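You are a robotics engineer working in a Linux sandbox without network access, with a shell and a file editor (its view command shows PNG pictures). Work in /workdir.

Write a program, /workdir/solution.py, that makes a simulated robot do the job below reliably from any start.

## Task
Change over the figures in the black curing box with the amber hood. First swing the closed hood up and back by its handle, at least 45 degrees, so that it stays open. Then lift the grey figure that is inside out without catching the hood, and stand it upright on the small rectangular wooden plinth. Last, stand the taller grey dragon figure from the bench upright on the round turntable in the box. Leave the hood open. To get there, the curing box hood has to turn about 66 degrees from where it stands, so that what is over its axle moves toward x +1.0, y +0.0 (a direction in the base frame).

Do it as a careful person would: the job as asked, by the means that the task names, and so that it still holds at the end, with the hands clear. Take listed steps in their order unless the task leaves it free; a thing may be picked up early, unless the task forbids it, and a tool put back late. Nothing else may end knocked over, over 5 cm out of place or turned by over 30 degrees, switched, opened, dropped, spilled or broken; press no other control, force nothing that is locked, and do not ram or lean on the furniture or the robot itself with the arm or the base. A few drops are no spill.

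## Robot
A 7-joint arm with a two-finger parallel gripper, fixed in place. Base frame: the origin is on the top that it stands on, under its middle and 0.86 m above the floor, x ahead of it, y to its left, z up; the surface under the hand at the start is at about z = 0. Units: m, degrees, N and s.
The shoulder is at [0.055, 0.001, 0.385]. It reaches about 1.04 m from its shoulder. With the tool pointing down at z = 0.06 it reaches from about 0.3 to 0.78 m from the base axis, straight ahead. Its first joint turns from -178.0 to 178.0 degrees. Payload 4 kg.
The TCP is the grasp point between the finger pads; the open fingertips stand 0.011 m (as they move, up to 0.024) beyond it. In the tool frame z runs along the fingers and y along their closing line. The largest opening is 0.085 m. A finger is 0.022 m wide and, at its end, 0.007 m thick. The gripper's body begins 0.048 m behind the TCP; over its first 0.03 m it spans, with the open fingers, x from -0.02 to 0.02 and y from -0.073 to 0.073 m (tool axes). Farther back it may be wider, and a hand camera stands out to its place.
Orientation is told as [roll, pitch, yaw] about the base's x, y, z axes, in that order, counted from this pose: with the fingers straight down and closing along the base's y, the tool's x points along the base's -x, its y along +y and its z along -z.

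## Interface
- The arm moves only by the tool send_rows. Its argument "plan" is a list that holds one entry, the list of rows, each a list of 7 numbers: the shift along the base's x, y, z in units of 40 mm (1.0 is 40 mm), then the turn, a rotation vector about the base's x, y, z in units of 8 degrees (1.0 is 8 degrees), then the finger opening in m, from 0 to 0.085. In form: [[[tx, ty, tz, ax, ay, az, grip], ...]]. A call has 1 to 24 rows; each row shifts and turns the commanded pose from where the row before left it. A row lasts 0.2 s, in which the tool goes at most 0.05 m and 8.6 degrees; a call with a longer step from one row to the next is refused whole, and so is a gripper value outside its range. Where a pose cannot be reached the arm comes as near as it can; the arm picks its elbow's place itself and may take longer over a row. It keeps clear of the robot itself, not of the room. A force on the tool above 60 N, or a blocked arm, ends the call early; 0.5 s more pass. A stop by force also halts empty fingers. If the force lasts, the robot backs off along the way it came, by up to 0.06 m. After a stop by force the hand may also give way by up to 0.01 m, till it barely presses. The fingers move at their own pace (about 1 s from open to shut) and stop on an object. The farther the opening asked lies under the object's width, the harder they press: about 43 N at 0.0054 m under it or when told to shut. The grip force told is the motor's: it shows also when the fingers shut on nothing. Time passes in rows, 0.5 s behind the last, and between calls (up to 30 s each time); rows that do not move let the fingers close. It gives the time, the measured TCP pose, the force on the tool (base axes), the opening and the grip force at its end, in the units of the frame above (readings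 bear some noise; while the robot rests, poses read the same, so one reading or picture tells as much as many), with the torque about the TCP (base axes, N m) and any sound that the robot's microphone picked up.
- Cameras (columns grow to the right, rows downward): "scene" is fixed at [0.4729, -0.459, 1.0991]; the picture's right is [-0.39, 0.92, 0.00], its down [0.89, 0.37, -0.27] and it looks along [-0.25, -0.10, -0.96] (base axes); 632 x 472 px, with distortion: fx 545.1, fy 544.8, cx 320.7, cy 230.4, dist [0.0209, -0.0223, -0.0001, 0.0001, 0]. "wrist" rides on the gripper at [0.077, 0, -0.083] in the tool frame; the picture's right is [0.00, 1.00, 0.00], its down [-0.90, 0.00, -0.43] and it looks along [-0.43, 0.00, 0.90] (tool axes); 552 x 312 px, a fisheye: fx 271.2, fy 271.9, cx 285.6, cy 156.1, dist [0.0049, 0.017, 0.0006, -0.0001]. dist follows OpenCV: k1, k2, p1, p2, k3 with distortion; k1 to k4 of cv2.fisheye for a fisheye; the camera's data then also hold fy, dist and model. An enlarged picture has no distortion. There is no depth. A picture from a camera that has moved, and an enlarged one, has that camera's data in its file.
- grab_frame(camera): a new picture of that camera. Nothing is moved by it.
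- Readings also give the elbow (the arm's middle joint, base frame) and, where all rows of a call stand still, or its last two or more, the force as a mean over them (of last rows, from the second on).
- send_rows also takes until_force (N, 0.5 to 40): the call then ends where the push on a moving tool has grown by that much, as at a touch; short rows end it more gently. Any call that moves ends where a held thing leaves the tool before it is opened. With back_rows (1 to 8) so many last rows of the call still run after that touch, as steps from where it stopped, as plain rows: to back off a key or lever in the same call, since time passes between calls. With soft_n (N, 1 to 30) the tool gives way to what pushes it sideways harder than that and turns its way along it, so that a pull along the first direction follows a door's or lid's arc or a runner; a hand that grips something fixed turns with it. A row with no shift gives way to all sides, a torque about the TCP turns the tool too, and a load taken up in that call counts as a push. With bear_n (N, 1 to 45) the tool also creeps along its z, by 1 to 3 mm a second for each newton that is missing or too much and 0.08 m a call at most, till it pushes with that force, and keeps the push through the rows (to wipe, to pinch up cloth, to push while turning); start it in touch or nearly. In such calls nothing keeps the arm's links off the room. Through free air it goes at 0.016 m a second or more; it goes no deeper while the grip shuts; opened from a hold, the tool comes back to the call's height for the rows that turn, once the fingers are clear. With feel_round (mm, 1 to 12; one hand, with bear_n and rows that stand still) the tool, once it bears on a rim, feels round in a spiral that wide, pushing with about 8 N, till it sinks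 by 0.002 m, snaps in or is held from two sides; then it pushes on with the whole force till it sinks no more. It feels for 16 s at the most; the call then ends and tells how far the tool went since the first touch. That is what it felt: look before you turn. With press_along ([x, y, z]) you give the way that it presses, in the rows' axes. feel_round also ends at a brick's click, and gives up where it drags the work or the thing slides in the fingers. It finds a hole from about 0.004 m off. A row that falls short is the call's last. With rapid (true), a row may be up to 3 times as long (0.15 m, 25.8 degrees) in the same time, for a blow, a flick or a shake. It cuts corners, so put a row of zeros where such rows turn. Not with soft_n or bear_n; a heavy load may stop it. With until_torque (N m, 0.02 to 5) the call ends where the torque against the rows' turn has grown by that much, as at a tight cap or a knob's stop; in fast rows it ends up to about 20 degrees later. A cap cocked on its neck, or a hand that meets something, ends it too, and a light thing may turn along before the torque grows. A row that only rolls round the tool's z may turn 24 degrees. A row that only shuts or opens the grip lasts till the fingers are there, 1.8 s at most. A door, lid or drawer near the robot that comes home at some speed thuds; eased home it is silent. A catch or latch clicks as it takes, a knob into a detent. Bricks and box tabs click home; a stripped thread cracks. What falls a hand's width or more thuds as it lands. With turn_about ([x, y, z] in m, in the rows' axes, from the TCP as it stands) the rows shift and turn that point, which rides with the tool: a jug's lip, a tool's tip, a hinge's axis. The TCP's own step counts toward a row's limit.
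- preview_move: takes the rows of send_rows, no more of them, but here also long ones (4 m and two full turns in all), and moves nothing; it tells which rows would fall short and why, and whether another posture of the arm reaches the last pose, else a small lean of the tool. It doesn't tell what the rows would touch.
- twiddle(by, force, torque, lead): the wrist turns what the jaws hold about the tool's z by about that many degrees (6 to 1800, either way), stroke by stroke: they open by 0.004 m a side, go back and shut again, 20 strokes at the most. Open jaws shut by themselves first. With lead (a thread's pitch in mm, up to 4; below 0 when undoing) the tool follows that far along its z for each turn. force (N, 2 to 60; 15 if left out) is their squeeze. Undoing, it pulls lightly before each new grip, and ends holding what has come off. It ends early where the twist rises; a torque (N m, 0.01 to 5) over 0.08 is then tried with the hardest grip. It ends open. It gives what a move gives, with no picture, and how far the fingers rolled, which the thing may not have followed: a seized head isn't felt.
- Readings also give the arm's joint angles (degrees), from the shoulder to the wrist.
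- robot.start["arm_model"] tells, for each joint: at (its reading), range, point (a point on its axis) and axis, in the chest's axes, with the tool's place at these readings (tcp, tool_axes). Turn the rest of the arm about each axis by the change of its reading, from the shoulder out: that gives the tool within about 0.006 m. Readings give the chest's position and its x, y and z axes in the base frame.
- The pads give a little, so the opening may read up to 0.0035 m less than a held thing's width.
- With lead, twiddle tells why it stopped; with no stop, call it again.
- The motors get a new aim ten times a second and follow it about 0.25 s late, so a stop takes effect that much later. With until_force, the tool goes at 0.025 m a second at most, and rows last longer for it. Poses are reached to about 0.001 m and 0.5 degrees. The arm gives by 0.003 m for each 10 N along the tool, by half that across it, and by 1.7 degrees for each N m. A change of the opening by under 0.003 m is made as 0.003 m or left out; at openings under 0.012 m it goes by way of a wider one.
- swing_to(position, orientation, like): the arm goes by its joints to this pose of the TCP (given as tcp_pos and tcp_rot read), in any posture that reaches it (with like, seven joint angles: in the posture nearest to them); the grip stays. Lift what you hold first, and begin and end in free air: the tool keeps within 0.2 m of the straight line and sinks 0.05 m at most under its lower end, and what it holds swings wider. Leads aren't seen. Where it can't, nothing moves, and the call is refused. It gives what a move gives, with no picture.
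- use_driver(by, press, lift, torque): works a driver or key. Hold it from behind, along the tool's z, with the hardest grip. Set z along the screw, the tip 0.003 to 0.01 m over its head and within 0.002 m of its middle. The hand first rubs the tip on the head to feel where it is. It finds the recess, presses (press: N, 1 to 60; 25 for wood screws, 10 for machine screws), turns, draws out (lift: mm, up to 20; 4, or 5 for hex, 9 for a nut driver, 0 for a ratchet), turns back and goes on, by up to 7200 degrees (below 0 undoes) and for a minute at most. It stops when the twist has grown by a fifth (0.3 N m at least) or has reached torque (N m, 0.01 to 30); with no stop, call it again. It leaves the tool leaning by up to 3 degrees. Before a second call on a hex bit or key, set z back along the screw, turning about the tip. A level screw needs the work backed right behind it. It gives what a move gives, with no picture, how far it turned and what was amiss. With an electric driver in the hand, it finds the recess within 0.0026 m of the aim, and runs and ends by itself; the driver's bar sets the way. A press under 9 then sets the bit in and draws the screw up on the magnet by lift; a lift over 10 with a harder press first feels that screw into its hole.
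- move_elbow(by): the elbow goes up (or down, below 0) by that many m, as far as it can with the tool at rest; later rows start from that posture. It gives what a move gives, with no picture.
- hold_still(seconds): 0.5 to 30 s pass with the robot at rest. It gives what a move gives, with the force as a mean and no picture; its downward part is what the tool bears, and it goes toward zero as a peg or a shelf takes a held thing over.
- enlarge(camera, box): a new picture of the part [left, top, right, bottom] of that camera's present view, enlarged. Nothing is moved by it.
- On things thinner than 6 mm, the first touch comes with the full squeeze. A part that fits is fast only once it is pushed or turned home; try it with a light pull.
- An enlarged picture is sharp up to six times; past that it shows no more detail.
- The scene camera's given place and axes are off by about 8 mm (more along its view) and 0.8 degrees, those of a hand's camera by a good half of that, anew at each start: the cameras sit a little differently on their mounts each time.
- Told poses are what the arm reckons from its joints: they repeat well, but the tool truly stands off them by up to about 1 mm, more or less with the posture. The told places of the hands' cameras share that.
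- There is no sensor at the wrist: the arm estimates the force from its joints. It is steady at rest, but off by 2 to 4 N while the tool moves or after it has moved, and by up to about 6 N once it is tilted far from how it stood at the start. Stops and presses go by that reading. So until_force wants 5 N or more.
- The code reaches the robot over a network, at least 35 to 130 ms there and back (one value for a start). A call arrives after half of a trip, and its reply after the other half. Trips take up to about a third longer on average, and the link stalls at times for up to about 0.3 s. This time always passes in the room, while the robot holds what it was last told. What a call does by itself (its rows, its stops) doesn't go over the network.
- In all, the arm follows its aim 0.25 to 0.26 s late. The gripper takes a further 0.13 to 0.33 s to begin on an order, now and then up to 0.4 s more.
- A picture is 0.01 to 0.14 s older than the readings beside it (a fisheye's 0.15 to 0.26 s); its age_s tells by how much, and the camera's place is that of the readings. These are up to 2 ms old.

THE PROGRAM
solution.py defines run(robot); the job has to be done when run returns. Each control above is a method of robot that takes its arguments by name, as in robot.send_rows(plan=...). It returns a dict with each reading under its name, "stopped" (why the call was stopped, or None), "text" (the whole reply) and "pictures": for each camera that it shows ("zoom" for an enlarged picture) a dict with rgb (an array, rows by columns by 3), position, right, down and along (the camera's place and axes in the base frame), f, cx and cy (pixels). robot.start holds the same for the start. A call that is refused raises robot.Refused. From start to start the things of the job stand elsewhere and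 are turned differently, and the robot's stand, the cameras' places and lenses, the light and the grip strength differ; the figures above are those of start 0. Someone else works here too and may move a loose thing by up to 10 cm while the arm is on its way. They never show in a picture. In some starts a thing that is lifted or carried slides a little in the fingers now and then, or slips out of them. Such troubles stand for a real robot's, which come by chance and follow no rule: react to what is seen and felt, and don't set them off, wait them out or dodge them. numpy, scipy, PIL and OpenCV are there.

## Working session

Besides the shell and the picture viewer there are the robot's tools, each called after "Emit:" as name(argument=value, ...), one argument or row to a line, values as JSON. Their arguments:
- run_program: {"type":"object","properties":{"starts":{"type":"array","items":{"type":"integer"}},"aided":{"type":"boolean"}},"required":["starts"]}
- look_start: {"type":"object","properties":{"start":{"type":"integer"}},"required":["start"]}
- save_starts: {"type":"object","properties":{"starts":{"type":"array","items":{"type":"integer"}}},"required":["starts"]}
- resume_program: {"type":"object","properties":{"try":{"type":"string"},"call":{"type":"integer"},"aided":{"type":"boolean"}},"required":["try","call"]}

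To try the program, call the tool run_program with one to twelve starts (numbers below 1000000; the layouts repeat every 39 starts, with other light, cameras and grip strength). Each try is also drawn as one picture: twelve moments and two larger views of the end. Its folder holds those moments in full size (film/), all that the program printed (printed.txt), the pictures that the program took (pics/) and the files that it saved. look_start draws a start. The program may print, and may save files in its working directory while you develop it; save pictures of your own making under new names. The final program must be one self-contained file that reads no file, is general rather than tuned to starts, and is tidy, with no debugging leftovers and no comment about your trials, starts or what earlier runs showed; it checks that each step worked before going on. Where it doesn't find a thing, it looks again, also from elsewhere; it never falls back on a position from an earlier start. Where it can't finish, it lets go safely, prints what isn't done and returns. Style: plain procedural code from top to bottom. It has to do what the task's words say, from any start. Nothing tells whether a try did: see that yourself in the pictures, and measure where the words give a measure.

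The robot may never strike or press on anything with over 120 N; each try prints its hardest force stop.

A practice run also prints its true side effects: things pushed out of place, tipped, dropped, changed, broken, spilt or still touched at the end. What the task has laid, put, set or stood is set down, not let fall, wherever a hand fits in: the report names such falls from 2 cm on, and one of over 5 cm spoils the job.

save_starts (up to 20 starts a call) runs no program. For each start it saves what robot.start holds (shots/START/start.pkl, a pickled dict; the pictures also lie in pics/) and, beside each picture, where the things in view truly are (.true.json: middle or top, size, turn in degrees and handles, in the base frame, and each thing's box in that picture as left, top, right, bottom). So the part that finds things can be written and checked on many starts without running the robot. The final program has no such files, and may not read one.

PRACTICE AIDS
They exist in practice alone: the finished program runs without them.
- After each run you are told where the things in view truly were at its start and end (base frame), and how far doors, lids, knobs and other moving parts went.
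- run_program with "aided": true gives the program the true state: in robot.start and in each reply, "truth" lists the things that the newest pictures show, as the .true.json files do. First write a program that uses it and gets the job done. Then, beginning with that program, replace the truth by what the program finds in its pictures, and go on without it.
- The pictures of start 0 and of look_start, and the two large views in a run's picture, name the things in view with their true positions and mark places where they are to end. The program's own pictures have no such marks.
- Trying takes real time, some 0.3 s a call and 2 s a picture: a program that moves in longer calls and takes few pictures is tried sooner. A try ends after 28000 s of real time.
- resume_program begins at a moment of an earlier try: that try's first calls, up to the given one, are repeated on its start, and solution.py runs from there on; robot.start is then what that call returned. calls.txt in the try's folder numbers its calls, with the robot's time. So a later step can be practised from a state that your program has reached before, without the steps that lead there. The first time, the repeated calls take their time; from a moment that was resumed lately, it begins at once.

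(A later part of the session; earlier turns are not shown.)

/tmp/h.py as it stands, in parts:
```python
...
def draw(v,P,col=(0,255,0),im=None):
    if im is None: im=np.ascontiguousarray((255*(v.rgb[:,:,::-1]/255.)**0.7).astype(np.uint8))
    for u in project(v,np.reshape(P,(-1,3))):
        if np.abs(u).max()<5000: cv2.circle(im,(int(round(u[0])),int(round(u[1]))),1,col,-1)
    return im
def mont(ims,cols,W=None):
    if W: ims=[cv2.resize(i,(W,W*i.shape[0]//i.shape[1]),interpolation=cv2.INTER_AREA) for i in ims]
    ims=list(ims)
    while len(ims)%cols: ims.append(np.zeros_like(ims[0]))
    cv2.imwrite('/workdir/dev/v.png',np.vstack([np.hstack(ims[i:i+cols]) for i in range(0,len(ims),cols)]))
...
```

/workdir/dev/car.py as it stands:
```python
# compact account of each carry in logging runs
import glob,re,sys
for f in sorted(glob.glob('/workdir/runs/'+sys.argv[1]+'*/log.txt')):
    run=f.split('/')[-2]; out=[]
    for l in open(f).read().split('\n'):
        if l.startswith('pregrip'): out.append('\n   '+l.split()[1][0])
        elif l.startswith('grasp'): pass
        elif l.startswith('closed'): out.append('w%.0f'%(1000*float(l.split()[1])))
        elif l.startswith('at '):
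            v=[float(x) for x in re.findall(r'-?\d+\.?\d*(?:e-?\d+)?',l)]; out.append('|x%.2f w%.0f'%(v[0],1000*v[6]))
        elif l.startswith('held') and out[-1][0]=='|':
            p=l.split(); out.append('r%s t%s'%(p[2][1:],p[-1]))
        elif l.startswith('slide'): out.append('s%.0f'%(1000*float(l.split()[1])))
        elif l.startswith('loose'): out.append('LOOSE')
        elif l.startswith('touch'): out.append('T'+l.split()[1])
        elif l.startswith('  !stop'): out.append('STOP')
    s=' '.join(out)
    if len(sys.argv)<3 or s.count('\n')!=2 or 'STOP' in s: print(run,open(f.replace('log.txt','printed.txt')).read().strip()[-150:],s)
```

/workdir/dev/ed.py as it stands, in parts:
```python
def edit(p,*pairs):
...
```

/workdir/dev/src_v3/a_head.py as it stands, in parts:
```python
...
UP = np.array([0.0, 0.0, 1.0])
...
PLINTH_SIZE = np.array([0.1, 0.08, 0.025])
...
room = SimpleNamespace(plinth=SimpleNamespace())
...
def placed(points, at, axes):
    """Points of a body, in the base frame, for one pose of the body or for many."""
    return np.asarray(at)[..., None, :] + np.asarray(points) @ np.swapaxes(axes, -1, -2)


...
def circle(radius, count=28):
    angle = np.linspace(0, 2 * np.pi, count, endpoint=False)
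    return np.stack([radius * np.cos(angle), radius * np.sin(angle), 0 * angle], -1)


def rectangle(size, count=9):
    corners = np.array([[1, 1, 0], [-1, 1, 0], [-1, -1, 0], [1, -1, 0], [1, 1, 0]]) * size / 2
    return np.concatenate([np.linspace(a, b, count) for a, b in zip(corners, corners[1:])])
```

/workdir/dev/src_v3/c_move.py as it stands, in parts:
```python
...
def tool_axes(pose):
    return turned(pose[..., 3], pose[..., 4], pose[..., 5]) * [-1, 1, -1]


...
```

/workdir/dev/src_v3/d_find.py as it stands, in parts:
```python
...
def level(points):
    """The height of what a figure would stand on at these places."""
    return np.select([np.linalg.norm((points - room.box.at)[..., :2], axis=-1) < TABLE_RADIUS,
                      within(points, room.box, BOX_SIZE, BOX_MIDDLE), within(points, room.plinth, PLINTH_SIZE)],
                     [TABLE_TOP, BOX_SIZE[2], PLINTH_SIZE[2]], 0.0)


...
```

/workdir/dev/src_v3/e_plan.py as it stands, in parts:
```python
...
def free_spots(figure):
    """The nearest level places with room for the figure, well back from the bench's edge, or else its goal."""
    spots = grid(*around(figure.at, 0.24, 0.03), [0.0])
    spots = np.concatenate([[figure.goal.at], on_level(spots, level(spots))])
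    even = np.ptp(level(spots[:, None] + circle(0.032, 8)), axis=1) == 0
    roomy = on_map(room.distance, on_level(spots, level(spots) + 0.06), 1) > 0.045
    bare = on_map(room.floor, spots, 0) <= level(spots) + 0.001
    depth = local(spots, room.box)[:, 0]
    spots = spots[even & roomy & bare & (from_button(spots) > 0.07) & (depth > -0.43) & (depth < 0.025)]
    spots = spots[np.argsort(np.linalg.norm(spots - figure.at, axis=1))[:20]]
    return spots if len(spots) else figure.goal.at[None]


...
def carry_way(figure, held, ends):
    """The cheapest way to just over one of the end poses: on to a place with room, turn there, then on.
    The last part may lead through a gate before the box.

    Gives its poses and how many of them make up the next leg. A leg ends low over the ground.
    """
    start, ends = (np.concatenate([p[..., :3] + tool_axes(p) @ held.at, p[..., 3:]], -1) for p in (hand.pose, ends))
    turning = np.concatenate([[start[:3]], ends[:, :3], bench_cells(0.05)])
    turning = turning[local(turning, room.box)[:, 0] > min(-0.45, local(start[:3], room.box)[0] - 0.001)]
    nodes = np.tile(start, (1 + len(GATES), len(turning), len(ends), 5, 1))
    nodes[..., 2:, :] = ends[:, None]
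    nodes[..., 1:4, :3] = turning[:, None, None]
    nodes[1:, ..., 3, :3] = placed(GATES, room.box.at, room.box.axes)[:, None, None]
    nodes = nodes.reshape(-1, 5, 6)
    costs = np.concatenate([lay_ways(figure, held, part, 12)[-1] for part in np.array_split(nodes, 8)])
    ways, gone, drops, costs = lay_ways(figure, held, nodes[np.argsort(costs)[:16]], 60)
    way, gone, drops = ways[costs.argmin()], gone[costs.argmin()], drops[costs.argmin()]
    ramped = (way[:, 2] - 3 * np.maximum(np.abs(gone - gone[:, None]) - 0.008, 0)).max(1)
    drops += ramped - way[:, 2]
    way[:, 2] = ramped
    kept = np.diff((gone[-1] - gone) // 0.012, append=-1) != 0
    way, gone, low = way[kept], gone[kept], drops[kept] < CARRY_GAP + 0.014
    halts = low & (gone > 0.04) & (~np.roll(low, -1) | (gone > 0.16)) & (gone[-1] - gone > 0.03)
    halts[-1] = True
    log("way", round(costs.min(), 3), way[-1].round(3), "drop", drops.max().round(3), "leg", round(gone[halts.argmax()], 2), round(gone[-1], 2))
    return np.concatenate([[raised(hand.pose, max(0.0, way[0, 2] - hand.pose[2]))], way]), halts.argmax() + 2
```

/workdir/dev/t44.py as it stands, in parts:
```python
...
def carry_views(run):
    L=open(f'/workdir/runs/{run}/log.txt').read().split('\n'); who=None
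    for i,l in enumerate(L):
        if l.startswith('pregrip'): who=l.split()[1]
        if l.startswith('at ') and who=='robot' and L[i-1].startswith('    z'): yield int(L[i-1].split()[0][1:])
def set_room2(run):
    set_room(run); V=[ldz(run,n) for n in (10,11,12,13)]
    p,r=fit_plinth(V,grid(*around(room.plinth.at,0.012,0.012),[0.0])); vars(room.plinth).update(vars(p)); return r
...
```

Emit:
run_program(
  starts=[2060,2061,2062,2063,2064,2065,2066,2067],
)

```text
start 2060: the program ran to its end; ended at 261 s after 183 calls; force stops 0; side effects: none; picture: runs/048_start2060/film.png
truly, at the start (base frame, m): curing box hood middle [0.464, -0.69, 0.125], turned to -0.0 degrees (shut 0.0, open 85.0); statue plinth middle [0.095, -0.732, 0.013], turned -142.0 degrees; raw dragon casting middle [0.15, -0.521, 0.053], turned 170.0 degrees; resin casting manual middle [0.533, -0.064, 0.455], turned -90.0 degrees; turntable manual middle [0.54, -0.046, 0.455], turned -90.0 degrees; drum tuning manual middle [0.537, -0.028, 0.455], turned -90.0 degrees; patch wiring manual middle [0.542, -0.01, 0.455], turned -90.0 degrees; room acoustics manual middle [0.532, 0.008, 0.455], turned -90.0 degrees; mic placement manual middle [0.532, 0.026, 0.455], turned -90.0 degrees; valve data manual middle [0.541, 0.044, 0.455], turned -90.0 degrees; tape deck manual middle [0.537, 0.062, 0.455], turned -90.0 degrees; soldering station heat knob middle [0.433, 0.055, 0.245], turned to -0.0 degrees (shut 0.0, open 270.0); soldering station power switch middle [0.429, 0.155, 0.24], turned to -0.0 degrees (shut 0.0, open 44.0); pickup winder zero button middle [0.325, -0.128, 0.063], slid to -0.0 (shut 0.0, open 0.002); pickup winder face plate middle [0.337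, -0.04, 0.066], turned to 0.0 degrees (shut 0.0, open 360.0); ultrasonic bath time knob middle [0.39, -0.36, 0.109], turned to 0.0 degrees (shut 0.0, open 60.0)
truly, at the end (base frame, m): curing box hood middle [0.603, -0.69, 0.158], turned to 71.0 degrees (shut 0.0, open 85.0); raw robot casting middle [0.094, -0.733, 0.061], turned 156.0 degrees; statue plinth middle [0.095, -0.732, 0.013], turned -142.0 degrees; raw dragon casting middle [0.462, -0.688, 0.101], turned -12.0 degrees; curing box turntable top top [0.465, -0.69, 0.048], turned -98.0 degrees; water jug middle [0.145, -0.38, 0.073], turned -90.0 degrees; curing box start button middle [0.32, -0.62, 0.043], slid to -0.0 (shut 0.0, open 0.002); ultrasonic bath start button middle [0.392, -0.415, 0.103], slid to -0.0 (shut 0.0, open 0.002); cleaning tank middle [0.52, -0.42, 0.118], turned 0.0 degrees; curing box turntable middle [0.465, -0.69, 0.045], turned to 8.4 degrees (shut 0.0, open 360.0)
truly, parts that move: curing box hood turns from 0 (shut) to 85 (open) degrees: -0 at the start, -0 to 73 on the way, 71 at the end; soldering station heat knob turns from 0 (shut) to 270 (open) degrees: -0 at the start, -0 to -0 on the way, -0 at the end; soldering station power switch turns from 0 (shut) to 44 (open) degrees: -0 at the start, -0 to -0 on the way, -0 at the end; pickup winder zero button slides from 0 (shut) to 2 (open) mm: -0 at the start, -0 to -0 on the way, -0 at the end; pickup winder face plate turns from 0 (shut) to 360 (open) degrees: 0 at the start, 0 to 0 on the way, 0 at the end; ultrasonic bath time knob turns from 0 (shut) to 60 (open) degrees: 0 at the start, 0 to 0 on the way, 0 at the end; ultrasonic bath start button slides from 0 (shut) to 2 (open) mm: -0 at the start, -0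 to -0 on the way, -0 at the end; curing box start button slides from 0 (shut) to 2 (open) mm: -0 at the start, -0 to -0 on the way, -0 at the end

start 2061: the program ran to its end; ended at 289 s after 205 calls; force stops 0; side effects: none; picture: runs/048_start2061/film.png
truly, at the start (base frame, m): curing box hood middle [0.464, -0.64, 0.125], turned to -0.0 degrees (shut 0.0, open 85.0); statue plinth middle [0.086, -0.567, 0.013], turned -89.0 degrees; raw dragon casting middle [0.192, -0.847, 0.053], turned 82.0 degrees; ultrasonic bath time knob middle [0.39, -0.31, 0.109], turned to 0.0 degrees (shut 0.0, open 60.0); ultrasonic bath start button middle [0.392, -0.365, 0.103], slid to -0.0 (shut 0.0, open 0.002); water jug middle [0.145, -0.33, 0.073], turned -90.0 degrees; bright paint pot middle [0.652, -0.363, 0.583], turned -78.0 degrees; bright paint pot middle [0.652, -0.406, 0.583], turned -91.0 degrees; bright paint pot middle [0.652, -0.449, 0.583], turned -104.0 degrees
truly, at the end (base frame, m): curing box hood middle [0.605, -0.64, 0.157], turned to 72.0 degrees (shut 0.0, open 85.0); raw robot casting middle [0.086, -0.58, 0.061], turned -180.0 degrees; statue plinth middle [0.086, -0.567, 0.013], turned -89.0 degrees; raw dragon casting middle [0.467, -0.64, 0.101], turned 121.0 degrees; curing box turntable top top [0.465, -0.64, 0.048], turned -113.0 degrees; water jug middle [0.145, -0.33, 0.073], turned -90.0 degrees; curing box start button middle [0.32, -0.57, 0.043], slid to -0.0 (shut 0.0, open 0.002); ultrasonic bath start button middle [0.392, -0.365, 0.103], slid to -0.0 (shut 0.0, open 0.002); ultrasonic bath time knob middle [0.39, -0.31, 0.109], turned to 0.0 degrees (shut 0.0, open 60.0); cleaning tank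 middle [0.52, -0.37, 0.118], turned 0.0 degrees; curing box turntable middle [0.465, -0.64, 0.045], turned to 23.4 degrees (shut 0.0, open 360.0)
truly, parts that move: curing box hood turns from 0 (shut) to 85 (open) degrees: -0 at the start, -0 to 73.9 on the way, 72 at the end; ultrasonic bath time knob turns from 0 (shut) to 60 (open) degrees: 0 at the start, 0 to 0 on the way, 0 at the end; ultrasonic bath start button slides from 0 (shut) to 2 (open) mm: -0 at the start, -0 to -0 on the way, -0 at the end; curing box start button slides from 0 (shut) to 2 (open) mm: -0 at the start, -0 to -0 on the way, -0 at the end; paint mixer shake button slides from 0 (shut) to 2 (open) mm: -0 at the start, -0 to -0 on the way, -0 at the end; badge press lever turns from 0 (shut) to 35 (open) degrees: -0 at the start, -0 to -0 on the way, -0 at the end; paint mixer spinning cup turns from 0 (shut) to 360 (open) degrees: 0 at the start, 0 to 0 on the way, 0 at the end; badge press ram slides from 0 (shut) to 87 (open) mm: -0 at the start, -0 to -0 on the way, -0 at the end

start 2062: the program ran to its end; ended at 362 s after 253 calls; force stops 0; side effects: plinth was pushed out of place; picture: runs/048_start2062/film.png
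truly, at the start (base frame, m): curing box hood middle [0.464, -0.64, 0.125], turned to -0.0 degrees (shut 0.0, open 85.0); statue plinth middle [0.049, -0.572, 0.013], turned -174.0 degrees; raw dragon casting middle [0.13, -0.687, 0.053], turned -76.0 degrees; ultrasonic bath time knob middle [0.39, -0.31, 0.109], turned to 0.0 degrees (shut 0.0, open 60.0); ultrasonic bath start button middle [0.392, -0.365, 0.103], slid to -0.0 (shut 0.0, open 0.002); water jug middle [0.145, -0.33, 0.073], turned -90.0 degrees; resin casting manual middle [0.533, -0.014, 0.455], turned -90.0 degrees; bright paint pot middle [0.652, -0.32, 0.583], turned -115.0 degrees; bright paint pot middle [0.652, -0.363, 0.583], turned -78.0 degrees; drum tuning manual middle [0.537, 0.022, 0.455], turned -90.0 degrees; bright paint pot middle [0.652, -0.406, 0.583], turned -91.0 degrees
truly, at the end (base frame, m): curing box hood middle [0.605, -0.64, 0.158], turned to 71.9 degrees (shut 0.0, open 85.0); raw robot casting middle [-0.02, -0.579, 0.061], turned 168.0 degrees; statue plinth middle [-0.02, -0.578, 0.013], turned -179.0 degrees; raw dragon casting middle [0.466, -0.64, 0.101], turned 61.0 degrees; curing box turntable top top [0.465, -0.64, 0.048], turned -96.0 degrees; water jug middle [0.145, -0.33, 0.073], turned -90.0 degrees; curing box start button middle [0.32, -0.57, 0.043], slid to -0.0 (shut 0.0, open 0.002); ultrasonic bath start button middle [0.392, -0.365, 0.103], slid to -0.0 (shut 0.0, open 0.002); ultrasonic bath time knob middle [0.39, -0.31, 0.109], turned to 0.0 degrees (shut 0.0, open 60.0); bright paint pot middle [0.245, -0.77, 0.023], turned 0.0 degrees; cleaning tank middle [0.52, -0.37, 0.118], turned 0.0 degrees; curing box turntable middle [0.465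, -0.64, 0.045], turned to 6.1 degrees (shut 0.0, open 360.0); sponge middle [0.025, -0.77, 0.016]
truly, parts that move: curing box hood turns from 0 (shut) to 85 (open) degrees: -0 at the start, -0 to 73.8 on the way, 71.9 at the end; ultrasonic bath time knob turns from 0 (shut) to 60 (open) degrees: 0 at the start, 0 to 0 on the way, 0 at the end; ultrasonic bath start button slides from 0 (shut) to 2 (open) mm: -0 at the start, -0 to -0 on the way, -0 at the end; curing box start button slides from 0 (shut) to 2 (open) mm: -0 at the start, -0 to -0 on the way, -0 at the end; pickup winder wire spool turns from 0 (shut) to 360 (open) degrees: 0 at the start, 0 to 0 on the way, 0 at the end; paint mixer shake button slides from 0 (shut) to 2 (open) mm: -0 at the start, -0 to -0 on the way, -0 at the end; badge press lever turns from 0 (shut) to 35 (open) degrees: -0 at the start, -0 to -0 on the way, -0 at the end; paint mixer spinning cup turns from 0 (shut) to 360 (open) degrees: 0 at the start, 0 to 0 on the way, 0 at the end

start 2063: the program ran to its end; ended at 266 s after 182 calls; force stops 0; side effects: none; picture: runs/048_start2063/film.png
truly, at the start (base frame, m): curing box hood middle [0.464, -0.64, 0.125], turned to -0.0 degrees (shut 0.0, open 85.0); statue plinth middle [0.107, -0.78, 0.013], turned -29.0 degrees; raw dragon casting middle [-0.006, -0.351, 0.053], turned 64.0 degrees; water jug middle [0.145, -0.33, 0.073], turned -90.0 degrees; ultrasonic bath start button middle [0.392, -0.365, 0.103], slid to -0.0 (shut 0.0, open 0.002); ultrasonic bath time knob middle [0.39, -0.31, 0.109], turned to 0.0 degrees (shut 0.0, open 60.0); curing box start button middle [0.32, -0.57, 0.043], slid to -0.0 (shut 0.0, open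 0.002)
truly, at the end (base frame, m): curing box hood middle [0.604, -0.64, 0.158], turned to 71.7 degrees (shut 0.0, open 85.0); raw robot casting middle [0.106, -0.78, 0.061], turned -37.0 degrees; statue plinth middle [0.107, -0.78, 0.013], turned -29.0 degrees; raw dragon casting middle [0.466, -0.64, 0.101], turned 5.0 degrees; curing box turntable top top [0.465, -0.64, 0.048], turned -89.0 degrees; water jug middle [0.145, -0.33, 0.073], turned -90.0 degrees; curing box start button middle [0.32, -0.57, 0.043], slid to -0.0 (shut 0.0, open 0.002); ultrasonic bath start button middle [0.392, -0.365, 0.103], slid to -0.0 (shut 0.0, open 0.002); ultrasonic bath time knob middle [0.39, -0.31, 0.109], turned to 0.0 degrees (shut 0.0, open 60.0); bright paint pot middle [0.211, -0.77, 0.023], turned 0.0 degrees; cleaning tank middle [0.52, -0.37, 0.118], turned 0.0 degrees; curing box turntable middle [0.465, -0.64, 0.045], turned to -0.6 degrees (shut 0.0, open 360.0)
truly, parts that move: curing box hood turns from 0 (shut) to 85 (open) degrees: -0 at the start, -0 to 73.7 on the way, 71.7 at the end; ultrasonic bath start button slides from 0 (shut) to 2 (open) mm: -0 at the start, -0 to -0 on the way, -0 at the end; ultrasonic bath time knob turns from 0 (shut) to 60 (open) degrees: 0 at the start, 0 to 0 on the way, 0 at the end; curing box start button slides from 0 (shut) to 2 (open) mm: -0 at the start, -0 to -0 on the way, -0 at the end; pickup winder wire spool turns from 0 (shut) to 360 (open) degrees: 0 at the start, 0 to 0 on the way, 0 at the end; paint mixer shake button slides from 0 (shut) to 2 (open) mm: -0 at the start, -0 to -0 on the way, -0 at the end; paint mixer spinning cup turns from 0 (shut) to 360 (open) degrees: 0 at the start, 0 to 0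 on the way, 0 at the end; badge press lever turns from 0 (shut) to 35 (open) degrees: -0 at the start, -0 to -0 on the way, -0 at the end

start 2064: the program ran to its end; ended at 283 s after 196 calls; force stops 0; side effects: none; picture: runs/048_start2064/film.png
truly, at the start (base frame, m): curing box hood middle [0.464, -0.64, 0.125], turned to -0.0 degrees (shut 0.0, open 85.0); statue plinth middle [0.167, -0.864, 0.013], turned -103.0 degrees; raw dragon casting middle [0.044, -0.757, 0.053], turned 10.0 degrees; water jug middle [0.145, -0.33, 0.073], turned -90.0 degrees
truly, at the end (base frame, m): curing box hood middle [0.605, -0.64, 0.157], turned to 72.2 degrees (shut 0.0, open 85.0); raw robot casting middle [0.166, -0.868, 0.061], turned -5.0 degrees; statue plinth middle [0.167, -0.864, 0.013], turned -102.0 degrees; raw dragon casting middle [0.465, -0.643, 0.101], turned 36.0 degrees; curing box turntable top top [0.465, -0.64, 0.048], turned -84.0 degrees; water jug middle [0.145, -0.33, 0.073], turned -90.0 degrees; curing box start button middle [0.32, -0.57, 0.043], slid to -0.0 (shut 0.0, open 0.002); ultrasonic bath start button middle [0.392, -0.365, 0.103], slid to -0.0 (shut 0.0, open 0.002); ultrasonic bath time knob middle [0.39, -0.31, 0.109], turned to 0.0 degrees (shut 0.0, open 60.0); cleaning tank middle [0.52, -0.37, 0.118], turned 0.0 degrees; curing box turntable middle [0.465, -0.64, 0.045], turned to -6.1 degrees (shut 0.0, open 360.0)
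truly, parts that move: curing box hood turns from 0 (shut) to 85 (open) degrees: -0 at the start, -0 to 74 on the way, 72.2 at the end; ultrasonic bath start button slides from 0 (shut) to 2 (open) mm: -0 at the start, -0 to -0 on the way, -0 at the end; ultrasonic bath time knob turns from 0 (shut) to 60 (open) degrees: 0 at the start, 0 to 0 on the way, 0 at the end; curing box start button slides from 0 (shut) to 2 (open) mm: -0 at the start, -0 to -0 on the way, -0 at the end; paint mixer shake button slides from 0 (shut) to 2 (open) mm: -0 at the start, -0 to -0 on the way, -0 at the end; badge press lever turns from 0 (shut) to 35 (open) degrees: -0 at the start, -0 to -0 on the way, -0 at the end; paint mixer spinning cup turns from 0 (shut) to 360 (open) degrees: 0 at the start, 0 to 0 on the way, 0 at the end; badge press ram slides from 0 (shut) to 87 (open) mm: -0 at the start, -0 to -0 on the way, -0 at the end

start 2065: the program ran to its end; ended at 249 s after 177 calls; force stops 0; side effects: none; picture: runs/048_start2065/film.png
truly, at the start (base frame, m): curing box hood middle [0.464, -0.64, 0.125], turned to -0.0 degrees (shut 0.0, open 85.0); statue plinth middle [0.008, -0.657, 0.013], turned -90.0 degrees; raw dragon casting middle [0.29, -0.428, 0.053], turned -58.0 degrees; water jug middle [0.145, -0.33, 0.073], turned -90.0 degrees
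truly, at the end (base frame, m): curing box hood middle [0.606, -0.64, 0.157], turned to 72.5 degrees (shut 0.0, open 85.0); raw robot casting middle [0.009, -0.657, 0.061], turned -117.0 degrees; statue plinth middle [0.008, -0.657, 0.013], turned -90.0 degrees; raw dragon casting middle [0.465, -0.638, 0.101], turned -122.0 degrees; curing box turntable top top [0.465, -0.64, 0.048], turned -89.0 degrees; water jug middle [0.145, -0.33, 0.073], turned -90.0 degrees; curing box start button middle [0.32, -0.57, 0.043], slid to -0.0 (shut 0.0, open 0.002); ultrasonic bath start button middle [0.392, -0.365, 0.103], slid to -0.0 (shut 0.0, open 0.002); ultrasonic bath time knob middle [0.39, -0.31, 0.109], turned to 0.0 degrees (shut 0.0, open 60.0); cleaning tank middle [0.52, -0.37, 0.118], turned 0.0 degrees; curing box turntable middle [0.465, -0.64, 0.045], turned to -0.7 degrees (shut 0.0, open 360.0)
truly, parts that move: curing box hood turns from 0 (shut) to 85 (open) degrees: -0 at the start, -0 to 74.3 on the way, 72.5 at the end; ultrasonic bath start button slides from 0 (shut) to 2 (open) mm: -0 at the start, -0 to -0 on the way, -0 at the end; ultrasonic bath time knob turns from 0 (shut) to 60 (open) degrees: 0 at the start, 0 to 0 on the way, 0 at the end; curing box start button slides from 0 (shut) to 2 (open) mm: -0 at the start, -0 to -0 on the way, -0 at the end; paint mixer shake button slides from 0 (shut) to 2 (open) mm: -0 at the start, -0 to -0 on the way, -0 at the end; badge press lever turns from 0 (shut) to 35 (open) degrees: -0 at the start, -0 to -0 on the way, -0 at the end; paint mixer spinning cup turns from 0 (shut) to 360 (open) degrees: 0 at the start, 0 to 0 on the way, 0 at the end; badge press ram slides from 0 (shut) to 87 (open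) mm: -0 at the start, -0 to -0 on the way, -0 at the end

start 2066: the program ran to its end; ended at 245 s after 173 calls; force stops 0; side effects: none; picture: runs/048_start2066/film.png
truly, at the start (base frame, m): curing box hood middle [0.464, -0.64, 0.125], turned to -0.0 degrees (shut 0.0, open 85.0); statue plinth middle [0.127, -0.687, 0.013], turned 1.0 degrees; raw dragon casting middle [0.012, -0.418, 0.053], turned 46.0 degrees; water jug middle [0.145, -0.33, 0.073], turned -90.0 degrees
truly, at the end (base frame, m): curing box hood middle [0.603, -0.64, 0.158], turned to 71.1 degrees (shut 0.0, open 85.0); raw robot casting middle [0.124, -0.687, 0.061], turned 168.0 degrees; statue plinth middle [0.127, -0.687, 0.013], turned 1.0 degrees; raw dragon casting middle [0.464, -0.64, 0.101], turned 6.0 degrees; curing box turntable top top [0.465, -0.64, 0.048], turned -94.0 degrees; water jug middle [0.145, -0.33, 0.073], turned -90.0 degrees; curing box start button middle [0.32, -0.57, 0.043], slid to -0.0 (shut 0.0, open 0.002); ultrasonic bath start button middle [0.392, -0.365, 0.103], slid to -0.0 (shut 0.0, open 0.002); bright paint pot middle [0.251, -0.77, 0.023], turned 0.0 degrees; cleaning tank middle [0.52, -0.37, 0.118], turned 0.0 degrees; sponge middle [0.031, -0.77, 0.016]; curing box turntable middle [0.465, -0.64, 0.045], turned to 4.1 degrees (shut 0.0, open 360.0)
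truly, parts that move: curing box hood turns from 0 (shut) to 85 (open) degrees: -0 at the start, -0 to 72.6 on the way, 71.1 at the end; ultrasonic bath start button slides from 0 (shut) to 2 (open) mm: -0 at the start, -0 to -0 on the way, -0 at the end; ultrasonic bath time knob turns from 0 (shut) to 60 (open) degrees: 0 at the start, 0 to 0 on the way, 0 at the end; curing box start button slides from 0 (shut) to 2 (open) mm: -0 at the start, -0 to -0 on the way, -0 at the end; pickup winder wire spool turns from 0 (shut) to 360 (open) degrees: 0 at the start, 0 to 0 on the way, 0 at the end; paint mixer shake button slides from 0 (shut) to 2 (open) mm: -0 at the start, -0 to -0 on the way, -0 at the end; paint mixer spinning cup turns from 0 (shut) to 360 (open) degrees: 0 at the start, 0 to 0 on the way, 0 at the end; badge press lever turns from 0 (shut) to 35 (open) degrees: -0 at the start, -0 to -0 on the way, -0 at the end

start 2067: the program ran to its end; ended at 267 s after 183 calls; force stops 0; side effects: none; picture: runs/048_start2067/film.png
truly, at the start (base frame, m): curing box hood middle [0.464, -0.69, 0.125], turned to -0.0 degrees (shut 0.0, open 85.0); statue plinth middle [0.018, -0.703, 0.013], turned 2.0 degrees; raw dragon casting middle [0.278, -0.399, 0.053], turned 126.0 degrees; resin casting manual middle [0.533, -0.064, 0.455], turned -90.0 degrees; turntable manual middle [0.54, -0.046, 0.455], turned -90.0 degrees; drum tuning manual middle [0.537, -0.028, 0.455], turned -90.0 degrees; patch wiring manual middle [0.542, -0.01, 0.455], turned -90.0 degrees; room acoustics manual middle [0.532, 0.008, 0.455], turned -90.0 degrees; mic placement manual middle [0.532, 0.026, 0.455], turned -90.0 degrees; valve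 data manual middle [0.541, 0.044, 0.455], turned -90.0 degrees; tape deck manual middle [0.537, 0.062, 0.455], turned -90.0 degrees; soldering station heat knob middle [0.433, 0.055, 0.245], turned to -0.0 degrees (shut 0.0, open 270.0); bright paint pot middle [0.652, -0.37, 0.583], turned -115.0 degrees; ultrasonic bath time knob middle [0.39, -0.36, 0.109], turned to 0.0 degrees (shut 0.0, open 60.0); pickup winder zero button middle [0.325, -0.128, 0.063], slid to -0.0 (shut 0.0, open 0.002); soldering station power switch middle [0.429, 0.155, 0.24], turned to -0.0 degrees (shut 0.0, open 44.0)
truly, at the end (base frame, m): curing box hood middle [0.606, -0.69, 0.157], turned to 72.5 degrees (shut 0.0, open 85.0); raw robot casting middle [0.019, -0.703, 0.061], turned 153.0 degrees; statue plinth middle [0.018, -0.703, 0.013], turned 2.0 degrees; raw dragon casting middle [0.467, -0.69, 0.101], turned -5.0 degrees; curing box turntable top top [0.465, -0.69, 0.048], turned -109.0 degrees; water jug middle [0.145, -0.38, 0.073], turned -90.0 degrees; curing box start button middle [0.32, -0.62, 0.043], slid to -0.0 (shut 0.0, open 0.002); ultrasonic bath start button middle [0.392, -0.415, 0.103], slid to -0.0 (shut 0.0, open 0.002); ultrasonic bath time knob middle [0.39, -0.36, 0.109], turned to 0.0 degrees (shut 0.0, open 60.0); bright paint pot middle [0.231, -0.82, 0.023], turned 0.0 degrees; cleaning tank middle [0.52, -0.42, 0.118], turned 0.0 degrees; curing box turntable middle [0.465, -0.69, 0.045], turned to 18.8 degrees (shut 0.0, open 360.0); sponge middle [0.011, -0.82, 0.016]
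truly, parts that move: curing box hood turns from 0 (shut) to 85 (open) degrees: -0 at the start, -0 to 74.5 on the way, 72.5 at the end; soldering station heat knob turns from 0 (shut) to 270 (open) degrees: -0 at the start, -0 to -0 on the way, -0 at the end; ultrasonic bath time knob turns from 0 (shut) to 60 (open) degrees: 0 at the start, 0 to 0 on the way, 0 at the end; pickup winder zero button slides from 0 (shut) to 2 (open) mm: -0 at the start, -0 to -0 on the way, -0 at the end; soldering station power switch turns from 0 (shut) to 44 (open) degrees: -0 at the start, -0 to -0 on the way, -0 at the end; ultrasonic bath start button slides from 0 (shut) to 2 (open) mm: -0 at the start, -0 to -0 on the way, -0 at the end; curing box start button slides from 0 (shut) to 2 (open) mm: -0 at the start, -0 to -0 on the way, -0 at the end; paint mixer shake button slides from 0 (shut) to 2 (open) mm: -0 at the start, -0 to -0 on the way, -0 at the end
```

```bash
cd /workdir && python3 dev/car.py 048 x
```

```text
048_start2062  
   r w16 |x0.46 w16 r.77 t0 s-0 |x0.30 w16 r.64 t4 s2 |x0.16 w16 r.68 t4 s-1 |x0.05 w10 r.31 t8 s13 LOOSE T0 
   r w16 |x0.06 w16 r.72 t0 s0 |x-0.02 w16 r.74 t1 s0 T0 
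   d w50 |x0.14 w50 r.77 t0 s0 |x0.17 w50 r.87 t0 s0 |x0.15 w50 r.75 t0 s-0 |x0.22 w50 r.76 t0 s-0 |x0.37 w50 r.71 t0 s-0 |x0.46 w50 r.74 t0 s-0 T1
```

```bash
cd /workdir && grep -v '^lying' runs/048_start2062/log.txt | grep -B2 -A16 '^at \[0.1[56]' | head -22 | cut -c1-130; cd dev; python3 - <<'EOF'
from t44 import *
run='048_start2062'; set_room2(run); ns=list(carry_views(run))[1:4]
mont([draw(v,placed(rectangle(PLINTH_SIZE,15)+0.025*UP,room.plinth.at,room.plinth.axes)) for v in [ldz(run,n) for n in ns]],3,420)
EOF
```

```text
way 0.019 [0.043, -0.569, 0.091, -1.402, -33.749, -9.3] drop 0.052 leg 0.17 0.3
    z025 call 85 t 127.6
at [0.164, -0.554, 0.068, 0.1, -37.9, -9.4] 0.016 32
  change [-6.0, -0.0, 3.0, -3.0, 2.0, -1.0]
held 0.61 0.68 [0.166, -0.555, 0.053] tilt 4
slide -0.001
way 0.007 [0.047, -0.572, 0.09, 2.482, -34.782, -9.4] drop 0.037 leg 0.13 0.13
    z026 call 89 t 135.8
at [0.046, -0.573, 0.091, 2.3, -35.0, -9.0] 0.0105 32
  change [-22.0, 8.0, -12.0, 6.0, 5.0, 0.0]
held -0.1 0.31 [0.029, -0.569, 0.064] tilt 8
slide 0.0132
loose grip [[0.06, -0.57, 0.02]]
touch 0 0.0105 True
    z027 call 95 t 147.6
    z028 call 98 t 150.6
    z029 call 101 t 154.0
    z030 call 104 t 156.6
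plinth [-0.02, -0.579, 0.0] 0.63
--
way 0.038 [0.463, -0.631, 0.135, -0.2, -31.9, -1.8] drop 0.052 leg 0.17 0.6
    z062 call 216 t 308.3
```

View /workdir/dev/v.png

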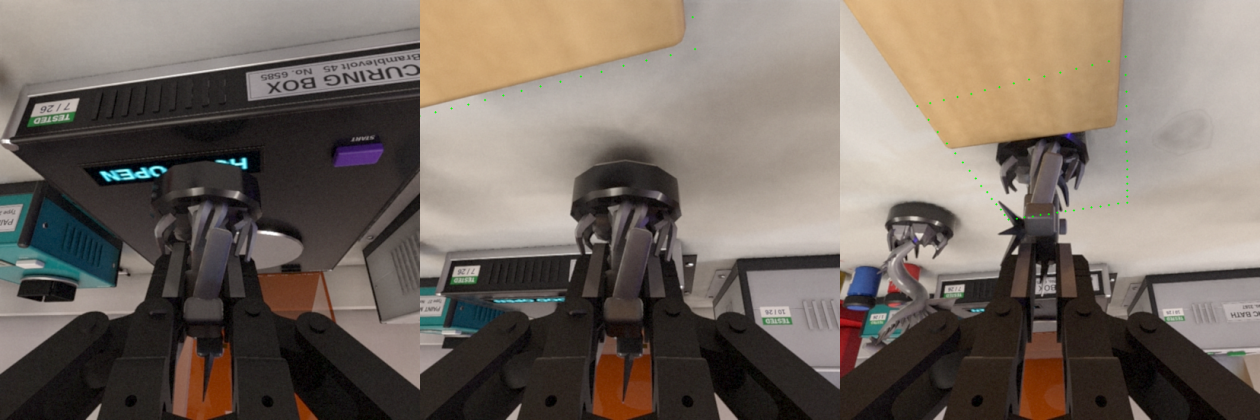

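```bash
cd /workdir/dev && python3 - <<'EOF'
from ed import edit
edit('e_plan.py',
 ('''    Gives its poses and how many of them make up the next leg. A leg ends low over the ground.
''','''    Gives its poses and how many of them make up the next leg. A leg ends low over the ground, or where the
    base has just come over a step, so that a figure that has slid down cannot shove the plinth along.
'''),
 ('''    halts = low & (gone > 0.04) & (~np.roll(low, -1) | (gone > 0.16)) & (gone[-1] - gone > 0.03)
''','''    under = level((way[:, :3] + tool_axes(way) @ held.at)[:, None] + circle(0.016, 8)).max(1)
    step_up = np.diff(under, prepend=under[0]) > 0.015
    halts = (step_up | low & (gone > 0.04) & (~np.roll(low, -1) | (gone > 0.16))) & (gone[-1] - gone > 0.03)
'''),
 ('''    """The nearest level places with room for the figure, well back from the bench's edge, or else its goal."""''',
  '''    """The nearest level places with room for the figure, up no step and well on the bench, or else its goal."""'''),
 ('''    even = np.ptp(level(spots[:, None] + circle(0.032, 8)), axis=1) == 0
''','''    even = (np.ptp(level(spots[:, None] + circle(0.032, 8)), axis=1) == 0) & (level(spots) < level(figure.at) + 0.015)
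'''))
EOF
cd .. && sh dev/mk.sh
```

```text
1286 solution.py
```

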